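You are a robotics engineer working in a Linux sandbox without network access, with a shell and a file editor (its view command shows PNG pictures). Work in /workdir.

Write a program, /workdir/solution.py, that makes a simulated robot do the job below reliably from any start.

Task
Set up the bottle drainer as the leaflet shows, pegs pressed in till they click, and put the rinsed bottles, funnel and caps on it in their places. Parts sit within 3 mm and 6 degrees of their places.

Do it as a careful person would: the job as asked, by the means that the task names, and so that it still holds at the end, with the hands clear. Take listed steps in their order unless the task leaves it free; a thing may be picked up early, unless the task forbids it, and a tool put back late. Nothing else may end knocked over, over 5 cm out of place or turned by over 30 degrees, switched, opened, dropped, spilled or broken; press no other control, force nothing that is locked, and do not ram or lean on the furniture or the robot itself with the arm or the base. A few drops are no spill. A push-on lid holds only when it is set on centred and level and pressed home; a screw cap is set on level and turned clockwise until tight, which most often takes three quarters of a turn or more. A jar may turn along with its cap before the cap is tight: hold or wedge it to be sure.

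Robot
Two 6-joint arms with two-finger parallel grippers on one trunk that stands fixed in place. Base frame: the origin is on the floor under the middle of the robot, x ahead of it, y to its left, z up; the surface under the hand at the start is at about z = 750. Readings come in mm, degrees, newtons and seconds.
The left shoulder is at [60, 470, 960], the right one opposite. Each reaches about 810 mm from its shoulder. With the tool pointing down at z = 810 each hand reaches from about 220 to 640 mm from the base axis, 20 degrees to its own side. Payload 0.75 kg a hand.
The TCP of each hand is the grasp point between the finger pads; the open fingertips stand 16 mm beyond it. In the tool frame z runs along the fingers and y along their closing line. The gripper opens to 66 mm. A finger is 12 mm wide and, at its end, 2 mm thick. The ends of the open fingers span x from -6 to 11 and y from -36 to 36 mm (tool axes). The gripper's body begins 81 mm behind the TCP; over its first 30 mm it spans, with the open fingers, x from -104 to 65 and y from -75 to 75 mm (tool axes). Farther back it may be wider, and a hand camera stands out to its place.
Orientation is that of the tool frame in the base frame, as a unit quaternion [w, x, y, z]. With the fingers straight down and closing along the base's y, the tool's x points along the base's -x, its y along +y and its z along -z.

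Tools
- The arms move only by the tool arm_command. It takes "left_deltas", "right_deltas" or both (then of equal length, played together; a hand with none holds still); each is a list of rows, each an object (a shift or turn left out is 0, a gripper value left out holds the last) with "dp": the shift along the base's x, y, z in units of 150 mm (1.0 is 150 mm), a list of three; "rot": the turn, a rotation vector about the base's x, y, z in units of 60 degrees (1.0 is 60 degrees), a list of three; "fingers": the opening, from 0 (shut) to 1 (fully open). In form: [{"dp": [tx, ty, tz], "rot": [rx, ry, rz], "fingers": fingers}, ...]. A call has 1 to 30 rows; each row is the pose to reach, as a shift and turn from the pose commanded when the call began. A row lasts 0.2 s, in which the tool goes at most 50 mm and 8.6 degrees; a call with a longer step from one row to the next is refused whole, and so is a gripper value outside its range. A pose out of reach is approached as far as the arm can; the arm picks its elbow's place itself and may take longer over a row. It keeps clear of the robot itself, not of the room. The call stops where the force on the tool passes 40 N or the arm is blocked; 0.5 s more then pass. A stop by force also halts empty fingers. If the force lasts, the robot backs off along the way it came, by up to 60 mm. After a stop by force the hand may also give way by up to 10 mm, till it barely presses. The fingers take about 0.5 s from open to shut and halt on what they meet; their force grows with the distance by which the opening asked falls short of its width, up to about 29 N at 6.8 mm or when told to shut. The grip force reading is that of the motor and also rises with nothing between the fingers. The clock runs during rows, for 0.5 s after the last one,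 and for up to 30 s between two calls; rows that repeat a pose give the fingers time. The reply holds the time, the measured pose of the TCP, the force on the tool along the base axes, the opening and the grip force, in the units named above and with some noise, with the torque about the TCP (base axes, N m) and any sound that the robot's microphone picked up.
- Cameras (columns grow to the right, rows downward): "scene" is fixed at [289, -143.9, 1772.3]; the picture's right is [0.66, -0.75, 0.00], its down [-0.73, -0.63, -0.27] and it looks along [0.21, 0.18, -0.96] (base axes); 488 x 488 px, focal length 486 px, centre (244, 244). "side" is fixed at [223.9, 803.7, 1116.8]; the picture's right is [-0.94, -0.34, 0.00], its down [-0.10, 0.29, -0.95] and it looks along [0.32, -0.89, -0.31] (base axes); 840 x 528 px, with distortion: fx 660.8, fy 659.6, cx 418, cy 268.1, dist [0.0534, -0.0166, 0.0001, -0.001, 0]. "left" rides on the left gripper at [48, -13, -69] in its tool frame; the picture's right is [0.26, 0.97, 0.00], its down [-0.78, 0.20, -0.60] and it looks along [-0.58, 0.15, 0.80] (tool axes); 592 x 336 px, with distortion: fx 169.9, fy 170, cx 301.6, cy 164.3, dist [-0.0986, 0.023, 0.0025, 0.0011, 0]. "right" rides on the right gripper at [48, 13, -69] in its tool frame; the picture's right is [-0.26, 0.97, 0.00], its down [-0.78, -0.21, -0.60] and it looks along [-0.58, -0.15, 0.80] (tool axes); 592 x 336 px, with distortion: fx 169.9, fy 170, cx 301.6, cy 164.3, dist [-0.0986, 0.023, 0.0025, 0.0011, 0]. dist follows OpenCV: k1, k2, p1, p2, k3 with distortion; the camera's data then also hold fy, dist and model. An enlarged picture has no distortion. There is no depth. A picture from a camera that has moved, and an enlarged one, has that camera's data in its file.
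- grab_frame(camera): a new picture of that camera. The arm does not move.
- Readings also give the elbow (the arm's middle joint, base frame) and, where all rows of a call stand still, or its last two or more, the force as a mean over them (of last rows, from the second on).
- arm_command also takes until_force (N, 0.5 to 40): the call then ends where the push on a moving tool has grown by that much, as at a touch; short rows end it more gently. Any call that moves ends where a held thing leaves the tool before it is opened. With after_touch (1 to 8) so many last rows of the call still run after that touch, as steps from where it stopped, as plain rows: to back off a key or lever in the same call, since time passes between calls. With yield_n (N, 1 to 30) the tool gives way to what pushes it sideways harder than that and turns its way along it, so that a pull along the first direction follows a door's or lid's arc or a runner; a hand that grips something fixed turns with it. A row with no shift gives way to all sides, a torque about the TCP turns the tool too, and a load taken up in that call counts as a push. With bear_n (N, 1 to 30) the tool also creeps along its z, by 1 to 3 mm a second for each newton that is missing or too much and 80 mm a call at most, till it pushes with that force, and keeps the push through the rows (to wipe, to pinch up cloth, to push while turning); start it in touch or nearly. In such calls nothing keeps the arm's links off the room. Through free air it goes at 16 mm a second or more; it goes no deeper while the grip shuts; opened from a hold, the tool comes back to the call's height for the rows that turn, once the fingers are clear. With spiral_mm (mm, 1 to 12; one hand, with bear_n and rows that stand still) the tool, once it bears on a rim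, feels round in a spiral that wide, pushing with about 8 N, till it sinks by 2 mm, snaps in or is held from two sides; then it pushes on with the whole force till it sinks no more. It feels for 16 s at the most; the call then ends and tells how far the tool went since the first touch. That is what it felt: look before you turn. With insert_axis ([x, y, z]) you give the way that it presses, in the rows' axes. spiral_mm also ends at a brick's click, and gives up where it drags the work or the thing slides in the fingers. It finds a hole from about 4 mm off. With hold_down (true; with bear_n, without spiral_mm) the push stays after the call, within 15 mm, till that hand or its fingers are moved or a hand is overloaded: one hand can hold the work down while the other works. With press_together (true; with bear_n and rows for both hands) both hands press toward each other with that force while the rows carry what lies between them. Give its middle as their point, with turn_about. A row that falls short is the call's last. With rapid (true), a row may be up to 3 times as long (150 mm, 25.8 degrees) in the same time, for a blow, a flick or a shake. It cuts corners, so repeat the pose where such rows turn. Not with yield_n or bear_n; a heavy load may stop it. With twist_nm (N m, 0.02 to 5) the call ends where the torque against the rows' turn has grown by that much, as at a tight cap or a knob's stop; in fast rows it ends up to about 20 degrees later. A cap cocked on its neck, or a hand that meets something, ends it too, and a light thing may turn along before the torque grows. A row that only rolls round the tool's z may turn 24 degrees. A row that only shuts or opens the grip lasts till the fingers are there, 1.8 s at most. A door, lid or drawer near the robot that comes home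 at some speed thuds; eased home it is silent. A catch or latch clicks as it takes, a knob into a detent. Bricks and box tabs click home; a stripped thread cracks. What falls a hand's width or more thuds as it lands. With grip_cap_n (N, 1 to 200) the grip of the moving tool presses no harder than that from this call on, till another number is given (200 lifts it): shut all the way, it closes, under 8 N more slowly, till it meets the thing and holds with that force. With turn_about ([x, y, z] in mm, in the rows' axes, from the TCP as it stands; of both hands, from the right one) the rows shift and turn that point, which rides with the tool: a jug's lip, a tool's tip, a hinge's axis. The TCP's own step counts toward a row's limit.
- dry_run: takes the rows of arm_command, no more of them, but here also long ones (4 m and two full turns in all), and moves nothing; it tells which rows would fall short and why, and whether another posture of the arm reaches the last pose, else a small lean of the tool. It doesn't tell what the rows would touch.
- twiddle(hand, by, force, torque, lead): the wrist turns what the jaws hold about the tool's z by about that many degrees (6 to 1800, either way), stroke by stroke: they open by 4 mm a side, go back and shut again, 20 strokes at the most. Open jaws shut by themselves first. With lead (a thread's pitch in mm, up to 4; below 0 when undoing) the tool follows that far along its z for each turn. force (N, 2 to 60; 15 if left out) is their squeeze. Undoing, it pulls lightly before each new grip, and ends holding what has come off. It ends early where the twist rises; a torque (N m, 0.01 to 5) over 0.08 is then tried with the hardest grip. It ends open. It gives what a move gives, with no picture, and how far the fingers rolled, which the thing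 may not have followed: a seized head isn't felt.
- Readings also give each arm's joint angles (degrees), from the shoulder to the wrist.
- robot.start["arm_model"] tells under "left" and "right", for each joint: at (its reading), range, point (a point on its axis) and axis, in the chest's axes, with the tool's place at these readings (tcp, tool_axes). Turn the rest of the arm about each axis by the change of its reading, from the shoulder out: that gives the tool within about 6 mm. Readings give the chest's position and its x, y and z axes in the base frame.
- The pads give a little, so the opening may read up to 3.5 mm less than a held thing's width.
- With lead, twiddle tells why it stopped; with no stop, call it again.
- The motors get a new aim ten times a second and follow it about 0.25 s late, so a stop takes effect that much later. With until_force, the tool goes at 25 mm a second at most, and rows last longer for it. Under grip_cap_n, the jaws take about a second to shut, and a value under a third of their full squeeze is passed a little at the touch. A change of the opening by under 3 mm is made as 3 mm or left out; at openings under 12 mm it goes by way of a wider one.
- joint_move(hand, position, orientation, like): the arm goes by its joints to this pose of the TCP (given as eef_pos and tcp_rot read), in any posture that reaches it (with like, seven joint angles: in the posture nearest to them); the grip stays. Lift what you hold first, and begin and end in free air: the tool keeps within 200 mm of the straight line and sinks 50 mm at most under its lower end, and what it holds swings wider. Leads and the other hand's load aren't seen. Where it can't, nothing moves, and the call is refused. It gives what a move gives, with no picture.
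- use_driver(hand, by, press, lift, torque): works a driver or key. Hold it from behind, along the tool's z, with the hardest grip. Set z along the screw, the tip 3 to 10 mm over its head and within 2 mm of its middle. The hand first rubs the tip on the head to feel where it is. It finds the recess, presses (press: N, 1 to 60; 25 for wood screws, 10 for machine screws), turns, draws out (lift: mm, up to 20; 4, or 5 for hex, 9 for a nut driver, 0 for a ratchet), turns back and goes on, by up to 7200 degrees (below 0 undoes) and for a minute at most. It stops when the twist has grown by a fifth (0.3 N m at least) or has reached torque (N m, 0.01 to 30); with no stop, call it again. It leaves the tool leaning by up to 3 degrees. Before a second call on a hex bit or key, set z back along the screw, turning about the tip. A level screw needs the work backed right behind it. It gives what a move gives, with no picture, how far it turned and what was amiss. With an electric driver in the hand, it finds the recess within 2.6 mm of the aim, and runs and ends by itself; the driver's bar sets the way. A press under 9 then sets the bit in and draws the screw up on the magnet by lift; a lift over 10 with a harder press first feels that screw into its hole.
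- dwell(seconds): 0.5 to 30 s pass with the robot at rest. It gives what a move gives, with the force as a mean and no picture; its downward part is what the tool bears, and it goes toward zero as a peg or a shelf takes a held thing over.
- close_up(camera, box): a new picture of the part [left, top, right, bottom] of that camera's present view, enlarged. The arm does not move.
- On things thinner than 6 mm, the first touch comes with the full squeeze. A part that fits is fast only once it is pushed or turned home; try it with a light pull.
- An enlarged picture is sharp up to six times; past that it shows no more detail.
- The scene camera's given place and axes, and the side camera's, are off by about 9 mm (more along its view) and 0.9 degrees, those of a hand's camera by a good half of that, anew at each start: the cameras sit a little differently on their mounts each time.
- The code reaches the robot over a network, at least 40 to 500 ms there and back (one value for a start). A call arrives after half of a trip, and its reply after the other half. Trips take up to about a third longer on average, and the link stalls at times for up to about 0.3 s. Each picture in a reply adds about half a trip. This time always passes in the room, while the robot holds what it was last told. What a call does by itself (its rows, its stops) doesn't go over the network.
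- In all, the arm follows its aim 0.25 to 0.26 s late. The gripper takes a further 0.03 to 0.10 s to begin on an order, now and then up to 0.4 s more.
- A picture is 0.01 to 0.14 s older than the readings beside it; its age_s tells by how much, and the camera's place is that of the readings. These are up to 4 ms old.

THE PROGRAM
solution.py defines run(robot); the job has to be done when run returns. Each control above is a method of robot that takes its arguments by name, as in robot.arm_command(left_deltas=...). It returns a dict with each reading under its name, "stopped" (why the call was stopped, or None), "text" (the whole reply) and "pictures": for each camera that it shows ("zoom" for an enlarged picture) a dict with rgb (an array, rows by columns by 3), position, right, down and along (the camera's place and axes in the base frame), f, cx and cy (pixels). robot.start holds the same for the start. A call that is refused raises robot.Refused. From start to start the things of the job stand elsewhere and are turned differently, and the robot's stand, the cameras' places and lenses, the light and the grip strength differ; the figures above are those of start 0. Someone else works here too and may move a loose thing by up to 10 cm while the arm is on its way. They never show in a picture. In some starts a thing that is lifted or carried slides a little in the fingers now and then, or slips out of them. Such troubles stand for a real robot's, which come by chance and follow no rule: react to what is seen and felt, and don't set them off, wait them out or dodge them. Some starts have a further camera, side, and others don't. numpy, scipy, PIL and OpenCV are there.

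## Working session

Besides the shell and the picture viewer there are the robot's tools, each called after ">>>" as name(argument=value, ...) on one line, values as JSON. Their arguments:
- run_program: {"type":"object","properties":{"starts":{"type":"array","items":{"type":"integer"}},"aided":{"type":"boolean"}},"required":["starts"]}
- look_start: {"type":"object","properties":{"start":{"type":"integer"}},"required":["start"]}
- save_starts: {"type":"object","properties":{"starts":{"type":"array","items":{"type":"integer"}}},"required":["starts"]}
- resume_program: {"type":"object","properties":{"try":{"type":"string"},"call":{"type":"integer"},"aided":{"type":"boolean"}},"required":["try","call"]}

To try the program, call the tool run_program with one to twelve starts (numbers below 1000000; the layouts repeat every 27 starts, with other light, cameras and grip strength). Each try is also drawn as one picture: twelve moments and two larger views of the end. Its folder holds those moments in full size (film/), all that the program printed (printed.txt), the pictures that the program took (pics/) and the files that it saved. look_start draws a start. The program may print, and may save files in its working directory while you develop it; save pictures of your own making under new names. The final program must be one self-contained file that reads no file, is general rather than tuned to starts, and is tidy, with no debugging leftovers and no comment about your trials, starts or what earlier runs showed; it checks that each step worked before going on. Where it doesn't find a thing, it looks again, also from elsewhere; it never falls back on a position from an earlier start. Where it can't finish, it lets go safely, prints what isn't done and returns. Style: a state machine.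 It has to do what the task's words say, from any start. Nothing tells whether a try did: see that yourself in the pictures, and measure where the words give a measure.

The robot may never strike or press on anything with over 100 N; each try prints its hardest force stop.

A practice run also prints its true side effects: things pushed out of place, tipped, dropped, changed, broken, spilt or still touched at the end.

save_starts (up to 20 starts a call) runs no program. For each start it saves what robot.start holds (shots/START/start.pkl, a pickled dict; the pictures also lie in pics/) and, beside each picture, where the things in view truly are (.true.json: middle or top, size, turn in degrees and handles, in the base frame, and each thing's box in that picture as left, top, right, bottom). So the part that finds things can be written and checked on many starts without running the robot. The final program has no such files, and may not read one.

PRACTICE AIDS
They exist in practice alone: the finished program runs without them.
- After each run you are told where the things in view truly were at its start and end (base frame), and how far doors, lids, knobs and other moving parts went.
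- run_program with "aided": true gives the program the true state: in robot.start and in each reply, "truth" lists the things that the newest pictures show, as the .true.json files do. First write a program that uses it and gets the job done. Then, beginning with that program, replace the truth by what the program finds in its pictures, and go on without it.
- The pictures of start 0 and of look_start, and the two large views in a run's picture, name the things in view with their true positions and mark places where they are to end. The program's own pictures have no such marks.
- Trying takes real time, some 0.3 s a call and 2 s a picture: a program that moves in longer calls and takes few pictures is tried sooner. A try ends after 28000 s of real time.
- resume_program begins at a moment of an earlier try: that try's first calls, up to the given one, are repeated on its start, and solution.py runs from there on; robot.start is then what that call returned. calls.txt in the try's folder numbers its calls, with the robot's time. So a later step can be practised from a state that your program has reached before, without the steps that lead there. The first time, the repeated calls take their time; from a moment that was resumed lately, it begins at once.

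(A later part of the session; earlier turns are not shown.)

>>> run_program(starts=[132,133,134,147,153,154,135,136,137,138,139,140], aided=true)

```text
start 132: the program ran to its end; ended at 1409 s after 799 calls; force stops 0; side effects: none; picture: runs/034_start132/film.png
truly, at the start (base frame, mm): bottle drainer middle [439.0, -110.0, 762.0], turned -89.0 degrees; cap rail middle [380.0, -404.0, 768.0], turned -90.0 degrees; rinsed pink bottle middle [522.0, 264.0, 771.0], turned -92.0 degrees; rinsed cap middle [314.0, -309.0, 763.0], turned -90.0 degrees; rinsed green bottle middle [518.0, 189.0, 771.0], turned -92.0 degrees; rinsed cap middle [512.0, -375.0, 759.0], turned 109.0 degrees; rinsed orange bottle middle [363.0, 196.0, 769.0], turned -92.0 degrees; rinsed cap middle [511.0, -298.0, 759.0], turned 64.0 degrees; rinsed purple bottle middle [360.0, 121.0, 769.0], turned -92.0 degrees; rinsed cap middle [305.0, -239.0, 759.0], turned -90.0 degrees; rinsed yellow bottle middle [367.0, 271.0, 769.0], turned -92.0 degrees; rinsed cap middle [315.0, -501.0, 763.0], turned -90.0 degrees; small funnel middle [523.0, 115.0, 787.0], turned -92.0 degrees; long peg middle [442.0, -304.0, 830.0], turned -90.0 degrees; long peg middle [442.0, -344.0, 830.0], turned -90.0 degrees; long peg middle [442.0, -384.0, 830.0], turned -90.0 degrees
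truly, at the end (base frame, mm): bottle drainer middle [439.0, -109.0, 762.0], turned -90.0 degrees; cap rail middle [370.0, -109.0, 776.0], turned 90.0 degrees; rinsed pink bottle middle [496.0, -26.0, 845.0], turned 90.0 degrees; rinsed cap middle [369.0, -111.0, 787.0], turned 146.0 degrees; rinsed green bottle middle [498.0, -190.0, 845.0], turned -90.0 degrees; rinsed cap middle [369.0, -155.0, 787.0], turned 125.0 degrees; rinsed orange bottle middle [430.0, -27.0, 827.0], turned 90.0 degrees; rinsed cap middle [369.0, -66.0, 787.0], turned 81.0 degrees; rinsed purple bottle middle [431.0, -109.0, 827.0], turned -90.0 degrees; rinsed cap middle [370.0, -23.0, 787.0], turned -90.0 degrees; rinsed yellow bottle middle [431.0, -192.0, 827.0], turned -89.0 degrees; rinsed cap middle [370.0, -198.0, 787.0], turned 89.0 degrees; small funnel middle [496.0, -108.0, 803.0], turned -19.0 degrees; long peg middle [497.0, -27.0, 831.0], turned -44.0 degrees; long peg middle [497.0, -109.0, 830.0], turned 60.0 degrees; long peg middle [498.0, -191.0, 830.0], turned 60.0 degrees
SUMMARY done 18/18; 62 redo left long peg [6.68 2.9 ] | 127 redo right long peg [2.71 1.17] | 239 redo middle short peg [2.61 1.55] | 284 redo right short peg [2.38 1.4 ] | 301 redo right short peg [3.58 2.14] | 560 redo yellow bottle [1.9  1.22] | 638 redo cap 2 [2.07 0.36] | 690 redo cap 3 [2.01 0.15] | 725 redo cap 3 [2.13 0.21]

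start 133: the program ran to its end; ended at 1107 s after 584 calls; force stops 0; side effects: none; picture: runs/034_start133/film.png
truly, at the start (base frame, mm): bottle drainer middle [454.0, -85.0, 762.0], turned -89.0 degrees; cap rail middle [382.0, -401.0, 768.0], turned -88.0 degrees; rinsed pink bottle middle [516.0, 270.0, 771.0], turned -89.0 degrees; rinsed cap middle [313.0, -307.0, 763.0], turned -88.0 degrees; rinsed green bottle middle [518.0, 195.0, 771.0], turned -89.0 degrees; rinsed cap middle [279.0, -236.0, 759.0], turned 163.0 degrees; rinsed orange bottle middle [363.0, 192.0, 769.0], turned -89.0 degrees; rinsed cap middle [324.0, -361.0, 763.0], turned -20.0 degrees; rinsed purple bottle middle [364.0, 117.0, 769.0], turned -89.0 degrees; rinsed cap middle [306.0, -446.0, 763.0], turned -175.0 degrees; rinsed yellow bottle middle [361.0, 267.0, 769.0], turned -89.0 degrees; rinsed cap middle [319.0, -499.0, 763.0], turned -88.0 degrees; small funnel middle [526.0, 121.0, 787.0], turned -89.0 degrees; long peg middle [441.0, -299.0, 830.0], turned -88.0 degrees; long peg middle [442.0, -339.0, 830.0], turned -88.0 degrees; long peg middle [443.0, -379.0, 830.0], turned -88.0 degrees
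truly, at the end (base frame, mm): bottle drainer middle [454.0, -85.0, 762.0], turned -89.0 degrees; cap rail middle [303.0, -24.0, 774.0], turned 77.0 degrees; rinsed pink bottle middle [511.0, -2.0, 845.0], turned 91.0 degrees; rinsed cap middle [310.0, -309.0, 763.0], turned -88.0 degrees; rinsed green bottle middle [514.0, -168.0, 844.0], turned -90.0 degrees; rinsed cap middle [279.0, -236.0, 759.0], turned 163.0 degrees; rinsed orange bottle middle [445.0, -3.0, 826.0], turned 90.0 degrees; rinsed cap middle [320.0, -363.0, 763.0], turned -20.0 degrees; rinsed purple bottle middle [446.0, -85.0, 826.0], turned -90.0 degrees; rinsed cap middle [301.0, -448.0, 763.0], turned -175.0 degrees; rinsed yellow bottle middle [447.0, -168.0, 826.0], turned -91.0 degrees; rinsed cap middle [315.0, -501.0, 763.0], turned -88.0 degrees; small funnel middle [513.0, -83.0, 803.0], turned -25.0 degrees; long peg middle [511.0, -3.0, 830.0], turned 30.0 degrees; long peg middle [513.0, -84.0, 830.0], turned 60.0 degrees; long peg middle [513.0, -166.0, 830.0], turned -30.0 degrees
SUMMARY done 12/18; 81 redo left long peg [3.16 1.37] | 114 press middle long peg: the middle long peg did not snap in | 147 redo middle long peg [5.06 2.2 ] | 200 align cap rail: there is no free way for the right arm | 205 align cap rail: there is no free way for the right arm | 210 align cap rail: there is no free way for the right arm | 215 align cap rail: there is no free way for the right arm | 220 align cap rail: there is no free way for the right arm | 225 align cap rail: there is no free way for the right arm | 230 align cap rail: there is no free way for the right arm | 235 align cap rail: there is no free way for the right arm | 275 redo left short peg [2.28 1.35]

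start 134: the program ran to its end; ended at 1023 s after 665 calls; force stops 0; side effects: none; picture: runs/034_start134/film.png
truly, at the start (base frame, mm): bottle drainer middle [486.0, -107.0, 762.0], turned -87.0 degrees; cap rail middle [448.0, -390.0, 768.0], turned -90.0 degrees; rinsed pink bottle middle [559.0, 255.0, 771.0], turned -93.0 degrees; rinsed cap middle [561.0, -408.0, 759.0], turned -67.0 degrees; rinsed green bottle middle [554.0, 180.0, 771.0], turned -93.0 degrees; rinsed cap middle [373.0, -299.0, 763.0], turned 26.0 degrees; rinsed orange bottle middle [400.0, 189.0, 769.0], turned -93.0 degrees; rinsed cap middle [560.0, -288.0, 759.0], turned 137.0 degrees; rinsed purple bottle middle [396.0, 114.0, 769.0], turned -93.0 degrees; rinsed cap middle [382.0, -438.0, 763.0], turned -90.0 degrees; rinsed yellow bottle middle [404.0, 264.0, 769.0], turned -93.0 degrees; rinsed cap middle [382.0, -486.0, 763.0], turned -90.0 degrees; small funnel middle [558.0, 106.0, 787.0], turned -93.0 degrees; long peg middle [510.0, -290.0, 830.0], turned -90.0 degrees; long peg middle [510.0, -330.0, 830.0], turned -90.0 degrees; long peg middle [510.0, -370.0, 830.0], turned -90.0 degrees
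truly, at the end (base frame, mm): bottle drainer middle [486.0, -107.0, 762.0], turned -87.0 degrees; cap rail middle [416.0, -110.0, 776.0], turned 93.0 degrees; rinsed pink bottle middle [539.0, -22.0, 845.0], turned -84.0 degrees; rinsed cap middle [416.0, -112.0, 787.0], turned -35.0 degrees; rinsed green bottle middle [547.0, -186.0, 845.0], turned -89.0 degrees; rinsed cap middle [414.0, -68.0, 787.0], turned -121.0 degrees; rinsed orange bottle middle [473.0, -24.0, 827.0], turned -88.0 degrees; rinsed cap middle [410.0, -24.0, 787.0], turned 151.0 degrees; rinsed purple bottle middle [477.0, -108.0, 826.0], turned -87.0 degrees; rinsed cap middle [419.0, -155.0, 787.0], turned 179.0 degrees; rinsed yellow bottle middle [481.0, -189.0, 827.0], turned -85.0 degrees; rinsed cap middle [421.0, -199.0, 787.0], turned -163.0 degrees; small funnel middle [544.0, -104.0, 803.0], turned 28.0 degrees; long peg middle [539.0, -22.0, 830.0], turned -27.0 degrees; long peg middle [544.0, -104.0, 830.0], turned 34.0 degrees; long peg middle [548.0, -186.0, 830.0], turned 62.0 degrees
SUMMARY done 18/18; 112 redo right long peg [2.6  1.14] | 319 fetch pink bottle: the pink bottle is not where it was

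start 147: the program ran to its end; ended at 901 s after 662 calls; force stops 0; side effects: none; picture: runs/034_start147/film.png
truly, at the start (base frame, mm): bottle drainer middle [425.0, -47.0, 762.0], turned -97.0 degrees; cap rail middle [336.0, -355.0, 768.0], turned -89.0 degrees; rinsed pink bottle middle [466.0, 305.0, 771.0], turned -90.0 degrees; rinsed cap middle [267.0, -261.0, 763.0], turned -89.0 degrees; rinsed green bottle middle [466.0, 230.0, 771.0], turned -90.0 degrees; rinsed cap middle [246.0, -308.0, 763.0], turned -18.0 degrees; rinsed orange bottle middle [311.0, 230.0, 769.0], turned -90.0 degrees; rinsed cap middle [270.0, -357.0, 763.0], turned -89.0 degrees; rinsed purple bottle middle [311.0, 155.0, 769.0], turned -90.0 degrees; rinsed cap middle [257.0, -403.0, 763.0], turned -89.0 degrees; rinsed yellow bottle middle [311.0, 305.0, 769.0], turned -90.0 degrees; rinsed cap middle [272.0, -453.0, 763.0], turned -89.0 degrees; small funnel middle [473.0, 156.0, 787.0], turned -90.0 degrees; long peg middle [395.0, -253.0, 830.0], turned -89.0 degrees; long peg middle [396.0, -293.0, 830.0], turned -89.0 degrees; long peg middle [397.0, -333.0, 830.0], turned -89.0 degrees
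truly, at the end (base frame, mm): bottle drainer middle [425.0, -47.0, 762.0], turned -97.0 degrees; cap rail middle [355.0, -39.0, 776.0], turned 83.0 degrees; rinsed pink bottle middle [492.0, 28.0, 845.0], turned 83.0 degrees; rinsed cap middle [366.0, 49.0, 787.0], turned 40.0 degrees; rinsed green bottle middle [472.0, -136.0, 845.0], turned -96.0 degrees; rinsed cap middle [360.0, 5.0, 787.0], turned -177.0 degrees; rinsed orange bottle middle [425.0, 35.0, 827.0], turned 84.0 degrees; rinsed cap middle [356.0, -39.0, 787.0], turned 41.0 degrees; rinsed purple bottle middle [417.0, -47.0, 827.0], turned 83.0 degrees; rinsed cap middle [352.0, -83.0, 787.0], turned 38.0 degrees; rinsed yellow bottle middle [407.0, -128.0, 827.0], turned -100.0 degrees; rinsed cap middle [345.0, -127.0, 787.0], turned 70.0 degrees; small funnel middle [481.0, -53.0, 803.0], turned -109.0 degrees; long peg middle [491.0, 27.0, 830.0], turned 39.0 degrees; long peg middle [482.0, -54.0, 830.0], turned 53.0 degrees; long peg middle [473.0, -135.0, 830.0], turned -38.0 degrees
SUMMARY done 18/18; 95 redo middle long peg [3.95 1.71] | 193 redo left short peg [2.6  1.56] | 255 redo right short peg [3.77 2.24] | 272 redo right short peg [2.47 1.45] | 562 redo cap 2 [2.89 0.3 ]

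start 153: the program ran to its end; ended at 925 s after 635 calls; force stops 0; side effects: none; picture: runs/034_start153/film.png
truly, at the start (base frame, mm): bottle drainer middle [395.0, -150.0, 762.0], turned -90.0 degrees; cap rail middle [363.0, -449.0, 768.0], turned -88.0 degrees; rinsed pink bottle middle [453.0, 207.0, 771.0], turned -90.0 degrees; rinsed cap middle [260.0, -284.0, 759.0], turned -117.0 degrees; rinsed green bottle middle [453.0, 132.0, 771.0], turned -90.0 degrees; rinsed cap middle [295.0, -404.0, 763.0], turned -88.0 degrees; rinsed orange bottle middle [298.0, 132.0, 769.0], turned -90.0 degrees; rinsed cap middle [252.0, -404.0, 764.0], turned -88.0 degrees; rinsed purple bottle middle [298.0, 57.0, 769.0], turned -90.0 degrees; rinsed cap middle [299.0, -500.0, 763.0], turned -88.0 degrees; rinsed yellow bottle middle [298.0, 207.0, 769.0], turned -90.0 degrees; rinsed cap middle [301.0, -548.0, 763.0], turned -88.0 degrees; small funnel middle [460.0, 58.0, 787.0], turned -90.0 degrees; long peg middle [421.0, -347.0, 830.0], turned -88.0 degrees; long peg middle [423.0, -387.0, 830.0], turned -88.0 degrees; long peg middle [424.0, -427.0, 830.0], turned -88.0 degrees
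truly, at the end (base frame, mm): bottle drainer middle [395.0, -150.0, 762.0], turned -90.0 degrees; cap rail middle [326.0, -149.0, 776.0], turned 90.0 degrees; rinsed pink bottle middle [451.0, -69.0, 845.0], turned -91.0 degrees; rinsed cap middle [326.0, -62.0, 787.0], turned -72.0 degrees; rinsed green bottle middle [453.0, -233.0, 845.0], turned -90.0 degrees; rinsed cap middle [325.0, -107.0, 787.0], turned 134.0 degrees; rinsed orange bottle middle [386.0, -69.0, 826.0], turned -91.0 degrees; rinsed cap middle [248.0, -404.0, 764.0], turned -88.0 degrees; rinsed purple bottle middle [388.0, -150.0, 826.0], turned 91.0 degrees; rinsed cap middle [325.0, -150.0, 787.0], turned 76.0 degrees; rinsed yellow bottle middle [386.0, -233.0, 826.0], turned -91.0 degrees; rinsed cap middle [326.0, -194.0, 787.0], turned 60.0 degrees; small funnel middle [452.0, -151.0, 803.0], turned -121.0 degrees; long peg middle [453.0, -68.0, 830.0], turned -45.0 degrees; long peg middle [453.0, -150.0, 830.0], turned 74.0 degrees; long peg middle [453.0, -232.0, 830.0], turned 76.0 degrees
SUMMARY done 17/18; 66 redo left long peg [2.72 1.18] | 617 fetch cap 5: the cap 5 is jammed on the rim of its tray

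start 154: the program ran to its end; ended at 1072 s after 729 calls; force stops 0; side effects: none; picture: runs/034_start154/film.png
truly, at the start (base frame, mm): bottle drainer middle [599.0, -36.0, 762.0], turned -89.0 degrees; cap rail middle [473.0, -344.0, 768.0], turned -93.0 degrees; rinsed pink bottle middle [612.0, 323.0, 771.0], turned -87.0 degrees; rinsed cap middle [412.0, -245.0, 763.0], turned -93.0 degrees; rinsed green bottle middle [616.0, 248.0, 771.0], turned -87.0 degrees; rinsed cap middle [426.0, -297.0, 763.0], turned -101.0 degrees; rinsed orange bottle middle [461.0, 240.0, 769.0], turned -87.0 degrees; rinsed cap middle [408.0, -341.0, 763.0], turned -93.0 degrees; rinsed purple bottle middle [465.0, 165.0, 769.0], turned -87.0 degrees; rinsed cap middle [405.0, -389.0, 763.0], turned -93.0 degrees; rinsed yellow bottle middle [457.0, 315.0, 769.0], turned -87.0 degrees; rinsed cap middle [403.0, -437.0, 763.0], turned -93.0 degrees; small funnel middle [627.0, 175.0, 787.0], turned -87.0 degrees; long peg middle [540.0, -247.0, 830.0], turned -93.0 degrees; long peg middle [538.0, -287.0, 830.0], turned -93.0 degrees; long peg middle [536.0, -327.0, 830.0], turned -93.0 degrees
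truly, at the end (base frame, mm): bottle drainer middle [563.0, -41.0, 762.0], turned -90.0 degrees; cap rail middle [493.0, -41.0, 776.0], turned -90.0 degrees; rinsed pink bottle middle [622.0, 42.0, 845.0], turned 89.0 degrees; rinsed cap middle [493.0, 47.0, 787.0], turned -153.0 degrees; rinsed green bottle middle [621.0, -123.0, 845.0], turned -93.0 degrees; rinsed cap middle [493.0, 3.0, 787.0], turned -25.0 degrees; rinsed orange bottle middle [555.0, 41.0, 826.0], turned 89.0 degrees; rinsed cap middle [494.0, -42.0, 787.0], turned -168.0 degrees; rinsed purple bottle middle [554.0, -40.0, 827.0], turned -92.0 degrees; rinsed cap middle [494.0, -86.0, 787.0], turned -167.0 degrees; rinsed yellow bottle middle [555.0, -123.0, 826.0], turned -92.0 degrees; rinsed cap middle [495.0, -129.0, 787.0], turned -122.0 degrees; small funnel middle [620.0, -41.0, 803.0], turned 49.0 degrees; long peg middle [621.0, 41.0, 830.0], turned -164.0 degrees; long peg middle [622.0, -41.0, 830.0], turned 15.0 degrees; long peg middle [622.0, -123.0, 830.0], turned 15.0 degrees
SUMMARY done 18/18; 99 redo left long peg [3.54 1.53] | 174 redo right long peg [2.93 1.27] | 265 redo middle short peg [3.94 2.35] | 306 redo right short peg [2.36 1.4 ] | 566 redo yellow bottle [2.07 1.48]

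start 135: the program ran to its end; ended at 979 s after 710 calls; force stops 0; side effects: none; picture: runs/034_start135/film.png
truly, at the start (base frame, mm): bottle drainer middle [557.0, 4.0, 762.0], turned -94.0 degrees; cap rail middle [478.0, -284.0, 768.0], turned -86.0 degrees; rinsed pink bottle middle [613.0, 357.0, 771.0], turned -89.0 degrees; rinsed cap middle [420.0, -184.0, 763.0], turned -108.0 degrees; rinsed green bottle middle [613.0, 282.0, 771.0], turned -89.0 degrees; rinsed cap middle [401.0, -259.0, 763.0], turned -147.0 degrees; rinsed orange bottle middle [458.0, 281.0, 769.0], turned -89.0 degrees; rinsed cap middle [609.0, -331.0, 759.0], turned -34.0 degrees; rinsed purple bottle middle [459.0, 206.0, 769.0], turned -89.0 degrees; rinsed cap middle [415.0, -336.0, 763.0], turned -86.0 degrees; rinsed yellow bottle middle [458.0, 356.0, 769.0], turned -89.0 degrees; rinsed cap middle [419.0, -384.0, 763.0], turned -86.0 degrees; small funnel middle [621.0, 209.0, 787.0], turned -89.0 degrees; long peg middle [532.0, -179.0, 830.0], turned -86.0 degrees; long peg middle [535.0, -219.0, 830.0], turned -86.0 degrees; long peg middle [538.0, -259.0, 830.0], turned -86.0 degrees
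truly, at the end (base frame, mm): bottle drainer middle [522.0, 2.0, 762.0], turned -95.0 degrees; cap rail middle [451.0, 8.0, 776.0], turned -95.0 degrees; rinsed pink bottle middle [586.0, 79.0, 844.0], turned 84.0 degrees; rinsed cap middle [459.0, 96.0, 787.0], turned -172.0 degrees; rinsed green bottle middle [573.0, -85.0, 845.0], turned -97.0 degrees; rinsed cap middle [455.0, 53.0, 787.0], turned 103.0 degrees; rinsed orange bottle middle [521.0, 85.0, 826.0], turned 85.0 degrees; rinsed cap middle [451.0, 9.0, 787.0], turned -9.0 degrees; rinsed purple bottle middle [514.0, 3.0, 827.0], turned 84.0 degrees; rinsed cap middle [447.0, -35.0, 787.0], turned 165.0 degrees; rinsed yellow bottle middle [506.0, -79.0, 826.0], turned -95.0 degrees; rinsed cap middle [444.0, -79.0, 787.0], turned 2.0 degrees; small funnel middle [580.0, -2.0, 803.0], turned -116.0 degrees; long peg middle [587.0, 79.0, 830.0], turned 99.0 degrees; long peg middle [579.0, -3.0, 830.0], turned 24.0 degrees; long peg middle [572.0, -85.0, 830.0], turned -51.0 degrees
SUMMARY done 18/18; 113 press middle long peg: the middle long peg did not snap in | 180 redo right long peg [3.4  1.47] | 272 redo middle short peg [3.28 1.97] | 314 press right short peg: the right short peg did not snap in | 550 redo yellow bottle [2.83 2.48]

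start 136: the program ran to its end; ended at 1101 s after 641 calls; force stops 0; side effects: none; picture: runs/034_start136/film.png
truly, at the start (base frame, mm): bottle drainer middle [413.0, 5.0, 762.0], turned -96.0 degrees; cap rail middle [348.0, -290.0, 768.0], turned -90.0 degrees; rinsed pink bottle middle [449.0, 357.0, 771.0], turned -89.0 degrees; rinsed cap middle [282.0, -194.0, 763.0], turned -90.0 degrees; rinsed green bottle middle [449.0, 282.0, 771.0], turned -89.0 degrees; rinsed cap middle [270.0, -267.0, 763.0], turned 16.0 degrees; rinsed orange bottle middle [294.0, 281.0, 769.0], turned -89.0 degrees; rinsed cap middle [279.0, -340.0, 763.0], turned -165.0 degrees; rinsed purple bottle middle [295.0, 206.0, 769.0], turned -89.0 degrees; rinsed cap middle [458.0, -274.0, 759.0], turned -76.0 degrees; rinsed yellow bottle middle [294.0, 356.0, 769.0], turned -89.0 degrees; rinsed cap middle [282.0, -386.0, 763.0], turned -90.0 degrees; small funnel middle [457.0, 208.0, 787.0], turned -89.0 degrees; long peg middle [410.0, -190.0, 830.0], turned -90.0 degrees; long peg middle [410.0, -230.0, 830.0], turned -90.0 degrees; long peg middle [410.0, -270.0, 830.0], turned -90.0 degrees
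truly, at the end (base frame, mm): bottle drainer middle [413.0, 6.0, 762.0], turned -96.0 degrees; cap rail middle [344.0, 13.0, 776.0], turned -96.0 degrees; rinsed pink bottle middle [479.0, 81.0, 845.0], turned 83.0 degrees; rinsed cap middle [349.0, 58.0, 787.0], turned 173.0 degrees; rinsed green bottle middle [462.0, -82.0, 845.0], turned -96.0 degrees; rinsed cap middle [345.0, 15.0, 787.0], turned -95.0 degrees; rinsed orange bottle middle [414.0, 89.0, 827.0], turned 83.0 degrees; rinsed cap middle [339.0, -30.0, 787.0], turned -67.0 degrees; rinsed purple bottle middle [405.0, 7.0, 827.0], turned 83.0 degrees; rinsed cap middle [354.0, 101.0, 787.0], turned -36.0 degrees; rinsed yellow bottle middle [397.0, -75.0, 826.0], turned -99.0 degrees; rinsed cap middle [334.0, -74.0, 787.0], turned 38.0 degrees; small funnel middle [470.0, 0.0, 803.0], turned -124.0 degrees; long peg middle [480.0, 82.0, 830.0], turned -20.0 degrees; long peg middle [471.0, 0.0, 830.0], turned -49.0 degrees; long peg middle [462.0, -81.0, 830.0], turned -51.0 degrees
SUMMARY done 18/18; 91 redo middle long peg [2.96 1.28] | 138 redo right long peg [4.63 2.  ]

start 137: the program ran to its end; ended at 984 s after 723 calls; force stops 0; side effects: none; picture: runs/034_start137/film.png
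truly, at the start (base frame, mm): bottle drainer middle [395.0, 50.0, 762.0], turned -90.0 degrees; cap rail middle [344.0, -246.0, 768.0], turned -93.0 degrees; rinsed pink bottle middle [446.0, 424.0, 771.0], turned -87.0 degrees; rinsed cap middle [282.0, -147.0, 763.0], turned -93.0 degrees; rinsed green bottle middle [450.0, 349.0, 771.0], turned -87.0 degrees; rinsed cap middle [280.0, -195.0, 763.0], turned -93.0 degrees; rinsed orange bottle middle [295.0, 341.0, 769.0], turned -87.0 degrees; rinsed cap middle [278.0, -243.0, 763.0], turned -93.0 degrees; rinsed purple bottle middle [299.0, 267.0, 769.0], turned -87.0 degrees; rinsed cap middle [275.0, -291.0, 763.0], turned -93.0 degrees; rinsed yellow bottle middle [291.0, 416.0, 769.0], turned -87.0 degrees; rinsed cap middle [273.0, -339.0, 763.0], turned -93.0 degrees; small funnel middle [461.0, 276.0, 787.0], turned -87.0 degrees; long peg middle [410.0, -149.0, 830.0], turned -93.0 degrees; long peg middle [408.0, -189.0, 830.0], turned -93.0 degrees; long peg middle [406.0, -229.0, 830.0], turned -93.0 degrees
truly, at the end (base frame, mm): bottle drainer middle [395.0, 51.0, 762.0], turned -90.0 degrees; cap rail middle [325.0, 52.0, 776.0], turned -91.0 degrees; rinsed pink bottle middle [453.0, 132.0, 845.0], turned 88.0 degrees; rinsed cap middle [325.0, 140.0, 787.0], turned -1.0 degrees; rinsed green bottle middle [452.0, -31.0, 845.0], turned 89.0 degrees; rinsed cap middle [326.0, 94.0, 787.0], turned -35.0 degrees; rinsed orange bottle middle [387.0, 133.0, 827.0], turned 88.0 degrees; rinsed cap middle [325.0, 51.0, 787.0], turned -17.0 degrees; rinsed purple bottle middle [388.0, 51.0, 827.0], turned -93.0 degrees; rinsed cap middle [325.0, 8.0, 787.0], turned -17.0 degrees; rinsed yellow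 bottle middle [386.0, -31.0, 826.0], turned -91.0 degrees; rinsed cap middle [324.0, -38.0, 787.0], turned 28.0 degrees; small funnel middle [452.0, 52.0, 803.0], turned 4.0 degrees; long peg middle [454.0, 133.0, 830.0], turned 14.0 degrees; long peg middle [453.0, 51.0, 830.0], turned 31.0 degrees; long peg middle [453.0, -31.0, 830.0], turned -56.0 degrees
SUMMARY done 18/18; 71 redo left long peg [3.58 1.55] | 150 redo right long peg [4.32 1.87] | 217 redo left short peg [3.02 1.8 ] | 252 press middle short peg: the middle short peg did not snap in | 570 redo cap 1 [4.45 0.43] | 618 redo cap 2 [2.33 0.68]

start 138: the program ran to its end; ended at 1096 s after 724 calls; force stops 0; side effects: none; picture: runs/034_start138/film.png
truly, at the start (base frame, mm): bottle drainer middle [447.0, -89.0, 762.0], turned -87.0 degrees; cap rail middle [397.0, -392.0, 768.0], turned -90.0 degrees; rinsed pink bottle middle [509.0, 261.0, 771.0], turned -91.0 degrees; rinsed cap middle [508.0, -346.0, 759.0], turned 63.0 degrees; rinsed green bottle middle [508.0, 186.0, 771.0], turned -91.0 degrees; rinsed cap middle [331.0, -344.0, 763.0], turned -90.0 degrees; rinsed orange bottle middle [353.0, 190.0, 769.0], turned -91.0 degrees; rinsed cap middle [331.0, -392.0, 763.0], turned -90.0 degrees; rinsed purple bottle middle [351.0, 115.0, 769.0], turned -91.0 degrees; rinsed cap middle [284.0, -240.0, 759.0], turned 44.0 degrees; rinsed yellow bottle middle [354.0, 265.0, 769.0], turned -91.0 degrees; rinsed cap middle [331.0, -488.0, 763.0], turned -90.0 degrees; small funnel middle [514.0, 112.0, 787.0], turned -91.0 degrees; long peg middle [458.0, -292.0, 830.0], turned -90.0 degrees; long peg middle [459.0, -332.0, 830.0], turned -90.0 degrees; long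 peg middle [459.0, -372.0, 830.0], turned -90.0 degrees
truly, at the end (base frame, mm): bottle drainer middle [446.0, -88.0, 762.0], turned -86.0 degrees; cap rail middle [377.0, -92.0, 776.0], turned 94.0 degrees; rinsed pink bottle middle [498.0, -3.0, 845.0], turned 93.0 degrees; rinsed cap middle [377.0, -93.0, 787.0], turned 97.0 degrees; rinsed green bottle middle [509.0, -166.0, 845.0], turned -86.0 degrees; rinsed cap middle [371.0, -5.0, 787.0], turned 27.0 degrees; rinsed orange bottle middle [433.0, -7.0, 827.0], turned 94.0 degrees; rinsed cap middle [379.0, -136.0, 787.0], turned 49.0 degrees; rinsed purple bottle middle [438.0, -88.0, 826.0], turned -87.0 degrees; rinsed cap middle [374.0, -48.0, 787.0], turned 107.0 degrees; rinsed yellow bottle middle [443.0, -171.0, 826.0], turned -87.0 degrees; rinsed cap middle [383.0, -181.0, 787.0], turned 59.0 degrees; small funnel middle [505.0, -85.0, 803.0], turned 120.0 degrees; long peg middle [499.0, -2.0, 830.0], turned 33.0 degrees; long peg middle [504.0, -84.0, 830.0], turned 49.0 degrees; long peg middle [509.0, -166.0, 830.0], turned 61.0 degrees
SUMMARY done 18/18; 54 press left long peg: the left long peg did not snap in | 76 redo left long peg [4.89 2.12] | 151 redo right long peg [2.32 1.01] | 608 redo cap 2 [2.35 0.47] | 627 redo cap 2 [2.71 0.2 ]

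start 139: the program ran to its end; ended at 1048 s after 702 calls; force stops 0; side effects: none; picture: runs/034_start139/film.png
truly, at the start (base frame, mm): bottle drainer middle [470.0, -36.0, 762.0], turned -92.0 degrees; cap rail middle [372.0, -349.0, 768.0], turned -92.0 degrees; rinsed pink bottle middle [515.0, 315.0, 771.0], turned -94.0 degrees; rinsed cap middle [309.0, -251.0, 763.0], turned -92.0 degrees; rinsed green bottle middle [509.0, 240.0, 771.0], turned -94.0 degrees; rinsed cap middle [307.0, -299.0, 763.0], turned -92.0 degrees; rinsed orange bottle middle [355.0, 252.0, 769.0], turned -94.0 degrees; rinsed cap middle [292.0, -193.0, 759.0], turned 143.0 degrees; rinsed purple bottle middle [349.0, 177.0, 769.0], turned -94.0 degrees; rinsed cap middle [308.0, -355.0, 763.0], turned -129.0 degrees; rinsed yellow bottle middle [361.0, 327.0, 769.0], turned -94.0 degrees; rinsed cap middle [302.0, -442.0, 763.0], turned -92.0 degrees; small funnel middle [511.0, 166.0, 787.0], turned -94.0 degrees; long peg middle [437.0, -251.0, 830.0], turned -92.0 degrees; long peg middle [436.0, -291.0, 830.0], turned -92.0 degrees; long peg middle [434.0, -331.0, 830.0], turned -92.0 degrees
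truly, at the end (base frame, mm): bottle drainer middle [470.0, -36.0, 762.0], turned -92.0 degrees; cap rail middle [401.0, -33.0, 776.0], turned -92.0 degrees; rinsed pink bottle middle [531.0, 44.0, 844.0], turned 88.0 degrees; rinsed cap middle [402.0, 10.0, 787.0], turned 26.0 degrees; rinsed green bottle middle [525.0, -119.0, 844.0], turned -91.0 degrees; rinsed cap middle [400.0, -34.0, 787.0], turned 42.0 degrees; rinsed orange bottle middle [465.0, 46.0, 827.0], turned 88.0 degrees; rinsed cap middle [403.0, 54.0, 787.0], turned -83.0 degrees; rinsed purple bottle middle [462.0, -36.0, 827.0], turned 87.0 degrees; rinsed cap middle [400.0, -78.0, 787.0], turned -11.0 degrees; rinsed yellow bottle middle [461.0, -118.0, 826.0], turned -92.0 degrees; rinsed cap middle [397.0, -121.0, 787.0], turned 71.0 degrees; small funnel middle [528.0, -37.0, 803.0], turned -16.0 degrees; long peg middle [531.0, 45.0, 830.0], turned 28.0 degrees; long peg middle [528.0, -37.0, 830.0], turned 28.0 degrees; long peg middle [526.0, -119.0, 830.0], turned -45.0 degrees
SUMMARY done 18/18; 118 fetch cap rail: the cap rail is not where it was | 233 press right short peg: the right short peg did not snap in | 470 redo yellow bottle [2.5 1.8] | 490 redo yellow bottle [2.86 1.58] | 511 redo yellow bottle [2.44 2.45] | 531 redo yellow bottle [2.81 1.55]

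start 140: the program ran to its end; ended at 1024 s after 687 calls; force stops 0; side effects: none; picture: runs/034_start140/film.png
truly, at the start (base frame, mm): bottle drainer middle [399.0, 46.0, 762.0], turned -92.0 degrees; cap rail middle [339.0, -243.0, 768.0], turned -93.0 degrees; rinsed pink bottle middle [449.0, 413.0, 771.0], turned -87.0 degrees; rinsed cap middle [252.0, -135.0, 763.0], turned -116.0 degrees; rinsed green bottle middle [453.0, 339.0, 771.0], turned -87.0 degrees; rinsed cap middle [276.0, -191.0, 763.0], turned -93.0 degrees; rinsed orange bottle middle [298.0, 330.0, 769.0], turned -87.0 degrees; rinsed cap middle [257.0, -236.0, 763.0], turned -87.0 degrees; rinsed purple bottle middle [303.0, 255.0, 769.0], turned -87.0 degrees; rinsed cap middle [271.0, -287.0, 763.0], turned -93.0 degrees; rinsed yellow bottle middle [294.0, 405.0, 769.0], turned -87.0 degrees; rinsed cap middle [268.0, -335.0, 763.0], turned -93.0 degrees; small funnel middle [465.0, 265.0, 787.0], turned -87.0 degrees; long peg middle [406.0, -146.0, 830.0], turned -93.0 degrees; long peg middle [404.0, -186.0, 830.0], turned -93.0 degrees; long peg middle [402.0, -226.0, 830.0], turned -93.0 degrees
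truly, at the end (base frame, mm): bottle drainer middle [400.0, 47.0, 762.0], turned -92.0 degrees; cap rail middle [330.0, 48.0, 776.0], turned -92.0 degrees; rinsed pink bottle middle [460.0, 127.0, 845.0], turned 89.0 degrees; rinsed cap middle [335.0, 136.0, 787.0], turned 16.0 degrees; rinsed green bottle middle [455.0, -38.0, 844.0], turned 87.0 degrees; rinsed cap middle [332.0, 94.0, 787.0], turned 114.0 degrees; rinsed orange bottle middle [394.0, 129.0, 827.0], turned 87.0 degrees; rinsed cap middle [330.0, 49.0, 787.0], turned 166.0 degrees; rinsed purple bottle middle [392.0, 47.0, 827.0], turned 87.0 degrees; rinsed cap middle [327.0, 4.0, 787.0], turned 8.0 degrees; rinsed yellow bottle middle [388.0, -35.0, 827.0], turned -92.0 degrees; rinsed cap middle [328.0, -39.0, 787.0], turned -173.0 degrees; small funnel middle [458.0, 44.0, 803.0], turned 1.0 degrees; long peg middle [460.0, 127.0, 830.0], turned 13.0 degrees; long peg middle [458.0, 45.0, 830.0], turned 30.0 degrees; long peg middle [455.0, -37.0, 830.0], turned -60.0 degrees
SUMMARY done 18/18; 62 redo left long peg [3.01 1.29] | 106 redo middle long peg [5.22 2.26] | 151 redo right long peg [2.41 1.05] | 217 redo left short peg [3.76 2.23] | 616 redo cap 4 [2.65 0.05] | 640 fetch cap 5: the cap 5 is not where it was
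```

```bash
cd /workdir; grep -n -A60 "== fetch cap rail" runs/034_start133/trace.txt | cut -c1-220 | head -75; grep -n -A12 "== relay" runs/034_start133/trace.txt | cut -c1-220; cat dev/replay.py
```

```text
420:[193 337] == fetch cap rail  cpu 28
421-[193 337]     plan cost 0.7 right h27 tilt0 head0 roll0 
422-[194 344]     settle right 1 err [ 1.04  0.8   0.89  0.09 -0.16  0.16] q [ 11.  12. 122.   3.  47.   7.]
423-[195 344]     fit#315 RAIL teal ['right'] sup 0.76/195 [-1.5 -2.5  0.3 -0.3 -0.1 -0. ]
424-[195 344]     fit#316 RAIL teal ['right'] sup 0.76/203 [-1.5 -2.7  0.3 -0.2 -0.1 -0. ]
425-[195 344]     fit#317 RAIL teal ['right'] sup 0.76/203 [-1.5 -2.7  0.3 -0.2 -0.1 -0. ]
426-[195 344]     fit#318 RAIL teal ['right'] sup 0.76/203 [-1.5  3.3  0.3 -0.2 -0.  -0. ]
427-[195 344]     fit#319 RAIL teal ['right'] sup 0.62/191 [-2.2  7.4  0.1 -0.1 -0.1  0. ]
428-[195 344]     fit#320 RAIL teal ['right'] sup 0.28/203 [-2.  -3.3  0.3 -0.  -0.   0.4]
429-[195 344]     fit#321 RAIL teal ['right'] sup 0.27/203 [-2.1  2.7  0.3 -0.  -0.   0.4]
430-[195 344]     fit#322 RAIL teal ['right'] sup 0.04/137 [-2.2 -0.2 -0.   0.   0.   0.1]
431-[195 344]     fit#323 RAIL teal ['right'] sup 0.56/199 [-3.8 -2.8  0.3 -0.  -0.  -0. ]
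432-[195 344]     fit#324 RAIL teal ['right'] sup 0.56/199 [-3.8  3.1  0.3 -0.  -0.  -0. ]
433-[195 344]     fit#325 RAIL teal ['right'] sup 0.04/125 [ 2.5  0.1  0.   0.  -0.   0. ]
434-[195 344]     fit#326 RAIL teal ['right'] sup 0.79/182 [-1.6 -2.2  0.5 -0.6 -0.2 -0.1]
435-[196 347]     steer right err [-0.09 -0.52  2.17 -0.02 -0.1   0.15]
436-[197 349]     steer right err [ 0.02  0.21 -0.15  0.02  0.02  0.19]
437-[198 351]     gripped right 12.8 N 24.0
438-[199 352] == align cap rail right h27 tilt0 head0 roll0 cpu 29
439-[200 359] TROUBLE align cap rail there is no free way for the right arm
440-[200 359] == recover cap rail right h27 tilt0 head180 roll0 cpu 34
441-[202 364]     gripped right 12.8 N 24.1
442-[204 365]     fit#327 DRAINER white ['scene'] sup 1.00/400 [-0. -0.  0.  0.  0.  0.]
443-[205 365]     fit#328 DRAINER white ['scene'] sup 1.00/413 [-0.  0. -0. -0.  0. -0.]
444-[205 365] == align cap rail right h27 tilt0 head180 roll0 cpu 34
445-[205 365] TROUBLE align cap rail there is no free way for the right arm
446-[205 365] == recover cap rail right h27 tilt0 head180 roll0 cpu 39
447-[207 374]     gripped right 12.8 N 24.2
448-[209 375]     fit#329 DRAINER white ['scene'] sup 1.00/400 [ 0. -0.  0.  0.  0.  0.]
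449-[210 375]     fit#330 DRAINER white ['scene'] sup 1.00/413 [-0.  0. -0. -0.  0. -0.]
450-[210 375] == align cap rail right h27 tilt0 head180 roll0 cpu 39
451-[210 375] TROUBLE align cap rail there is no free way for the right arm
452-[210 375] == recover cap rail right h27 tilt0 head180 roll0 cpu 44
453-[212 384]     gripped right 12.8 N 23.4
454-[214 385]     fit#331 DRAINER white ['scene'] sup 1.00/400 [ 0. -0.  0.  0.  0.  0.]
455-[215 385]     fit#332 DRAINER white ['scene'] sup 1.00/413 [-0.  0. -0. -0.  0. -0.]
456-[215 385] == align cap rail right h27 tilt0 head180 roll0 cpu 45
457-[215 385] TROUBLE align cap rail there is no free way for the right arm
458-[215 385] == recover cap rail right h27 tilt0 head180 roll0 cpu 49
459-[217 393]     gripped right 12.8 N 23.8
460-[219 395]     fit#333 DRAINER white ['scene'] sup 1.00/400 [ 0. -0.  0.  0.  0.  0.]
461-[220 395]     fit#334 DRAINER white ['scene'] sup 1.00/413 [-0.  0. -0. -0.  0. -0.]
462-[220 395] == align cap rail right h27 tilt0 head180 roll0 cpu 50
463-[220 395] TROUBLE align cap rail there is no free way for the right arm
464-[220 395] == recover cap rail right h27 tilt0 head180 roll0 cpu 55
465-[222 403]     gripped right 12.8 N 24.1
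466-[224 404]     fit#335 DRAINER white ['scene'] sup 1.00/400 [ 0. -0.  0.  0.  0.  0.]
467-[225 404]     fit#336 DRAINER white ['scene'] sup 1.00/413 [-0.  0. -0. -0.  0. -0.]
468-[225 404] == align cap rail right h27 tilt0 head180 roll0 cpu 55
469-[225 404] TROUBLE align cap rail there is no free way for the right arm
470-[225 404] == recover cap rail right h27 tilt0 head180 roll0 cpu 60
471-[227 414]     gripped right 12.8 N 24.2
472-[229 415]     fit#337 DRAINER white ['scene'] sup 1.00/400 [ 0. -0.  0.  0.  0.  0.]
473-[230 415]     fit#338 DRAINER white ['scene'] sup 1.00/413 [-0.  0. -0. -0.  0. -0.]
474-[230 415] == align cap rail right h27 tilt0 head180 roll0 cpu 60
475-[230 415] TROUBLE align cap rail there is no free way for the right arm
476-[230 415] == recover cap rail right h27 tilt0 head180 roll0 cpu 65
477-[232 423]     gripped right 12.8 N 23.7
478-[234 425]     fit#339 DRAINER white ['scene'] sup 1.00/400 [ 0. -0.  0.  0.  0.  0.]
479-[235 425]     fit#340 DRAINER white ['scene'] sup 1.00/413 [-0.  0. -0. -0.  0. -0.]
480-[235 425] == align cap rail right h27 tilt0 head180 roll0 cpu 65
486:[240 434] == relay cap rail right h27 tilt0 head180 roll0 cpu 70
487-[242 450]     settle right 2 err [ 1.09  0.17  0.1  -0.08 -0.19 -0.01] q [  60.   39.   79.    2.   63. -109.]
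488-[244 455]     settle right 2 err [-0.46 -0.96 -0.75 -0.37  0.12  0.19] q [  60.   39.   79.    2.   64. -109.]
489-[245 457]     steer right err [ 0.47  3.08  9.06  0.92 -0.17 -0.05]
490-[247 462] == fetch left short peg  cpu 75
491-[247 462]     plan cost 0.0 right h49 tilt45 head-60 roll0 
492-[249 472]     settle right 2 err [ 1.44  1.91  1.18  0.28 -0.24  0.23] q [ 33.  20. 119. -54.  60. 127.]
493-[250 472]     fit#343 SHORT_PEG grey ['right'] sup 0.80/132 [-2.  -1.4  0.4  0.2 -0.1  0. ]
494-[250 472]     fit#344 SHORT_PEG grey ['right'] sup 0.78/132 [-1.9 -1.5  0.4  0.1 -0.1  0. ]
495-[250 472]     fit#345 SHORT_PEG grey ['right'] sup 0.78/132 [-1.9 -1.5  0.4  0.1 -0.1  0. ]
496-[250 472]     fit#346 SHORT_PEG grey ['right'] sup 0.79/132 [-1.7  4.1  0.4  0.2 -0.1  0. ]
497-[250 472]     fit#347 SHORT_PEG grey ['right'] sup 0.16/138 [-0.2  2.1 -0.  -0.   0.   0. ]
498-[250 472]     fit#348 SHORT_PEG grey ['right'] sup 0.79/132 [ 4.1 -1.4  0.4  0.2 -0.1  0. ]
--
647:[346 640] == relay funnel left h60 tilt50 head30 roll0 cpu 84
648-[347 646]     settle left 1 err [-0.6  -2.16  1.82 -0.21 -0.28 -0.25] q [ -52.   45.   75.   53.   64. -111.]
649-[349 652]     settle left 2 err [ 0.58 -0.97  1.48 -0.17  0.03 -0.24] q [ -52.   45.   75.   53.   64. -111.]
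650-[350 654]     steer left err [ 1.15  1.49 -0.01  0.25 -0.08  0.03]
651-[352 658] == fetch funnel  cpu 87
652-[352 658]     plan cost 5.2 left h60 tilt60 head-90 roll0 
653-[354 671]     settle left 2 err [-1.49 -0.64 -0.56  0.05 -0.13 -0.21] q [-13.  42.  91. -79.  59. 124.]
654-[355 671]     fit#424 FUNNEL red ['left'] sup 0.99/113 [ 0.5  0.4  0.8 -0.   0.   0. ]
655-[356 673]     steer left err [-1.46  0.87 -1.06 -0.21  0.11  0.12]
656-[357 675]     steer left err [-0.32 -0.61  1.07  0.1   0.2   0.24]
657-[358 677]     gripped left 17.6 N 24.3
658-[359 678] == align funnel left h61 tilt60 head-90 roll0 cpu 90
659-[360 686]     settle left 1 err [-0.05  0.77 -4.28  0.3   0.2   0.07] q [-57.  44.  54.  43.  33. -58.]
"""Replays logged looks with the present source."""
from fin import *
import types
class Stub: pass
def world(L,n,start):
    """A job as it stood at the last state change before call n."""
    r=Stub(); r.start=load(start%27); j=Job(r); st=L['states'][max(k for k in L['states'] if k<n)]
    by={t.name:t for t in j.room.things}
    for a in j.arms:
        d=dict(st['arms'][a.name]); h=d.pop('held'); vars(a).update(d); a.held=h and by[h]; a.errors=np.r_[a.errors,0,0][:17]
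    j.room.deck=st['deck']; j.room.centre=st['centre']; j.eyes.scene=st['scene']; j.eyes.white=st['white']
    for k,v in st['solids'].items(): setattr(j.room,k,[Solid(*s) for s in v])
    for t in j.room.things: t.pose,t.seat,t.slot,t.done,t.tries,t.clicked=st["things"][t.name]
    j.thing=st['thing'] and by[st['thing']]; j.state=st['state']; j.used=[]
    def look(camera,points,whole=False):
        i=[i for i in j.ids if L['views'][i]['camera']==camera][0]; v=mkview(L,i,white=j.eyes.white[camera]); v.id=i
        v.hide_balls(np.concatenate([arm.balls(load=False)+[0,0,0,1.5 if arm.name==camera else 4] for arm in j.arms]))
        j.used.append(v); return v
    j.eyes.look=look
    return j
def pose_arms(j,L,i):
    for a in j.arms: a.q=L['views'][i]['q'][a.name]; a.opening=L['views'][i]['opening'][a.name]
def true_offset(L,ids,thing,near):
    """True offset of the thing's middle from its place, tilt and turn"""
    tr=[t for i in ids for t in L['views'][i]['truth'] or []]; d=[t for t in tr if t['name']=='bottle drainer']
    name={'peg':'long peg','rail':'cap rail','cap':'rinsed cap','funnel':'small funnel'}.get(thing.shape.kind,'rinsed '+thing.name)
    c=[t for t in tr if t['name']==name and norm(t['centre']-near)<25]
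    if not d or not c or 'short' in thing.name: return None
    t=min(c,key=lambda t:norm(t['centre']-near)); D=shift(*d[0]['centre'][:2],DECK)@spin(Z,d[0]['yaw']+90)
    return np.r_[at(inv(D@thing.place@shift(thing.shape.middle))@shift(t['centre'])),min(t['tilt'],180-t['tilt']),(t['yaw']-d[0]['yaw']+90)%180-90]
def compares(run,start):
    """Yields (job, arm, logged fit, index) for each three-camera comparison"""
    L=getlog(f'/workdir/runs/{run}_start{start}')
    for k,f in enumerate(L['fits']):
        if len(f['views'])>1 and f['shape']!='DRAINER' and L['views'][f['views'][0][0]+1]['camera']=='scene':
            i=f['views'][0][0]; j=world(L,L['views'][i]['n'],start); j.ids=[i,i+1,i+2]; pose_arms(j,L,i); arm=getattr(j,L['views'][i]['camera'])
            if j.state=='adjust': j.thing.seat=None; arm.held=j.thing
            if arm.held: arm.grip=inv(arm.tool())@f['guess']
            j.L=L; j.true=true_offset(L,j.ids,j.thing,carry(f['pose'],[j.thing.shape.middle])[0])
            yield j,arm,f,k
def est(deck,thing,pose):
    e=inv(deck@thing.place)@pose
    return np.r_[carry(e,[thing.shape.middle])[0]-thing.shape.middle,np.degrees(np.arccos(min(1,e[2,2]))),(yaw(e)+90)%180-90]
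STARTS=[0,1,2,3,4,6,8,10,13,15,18,19]
```

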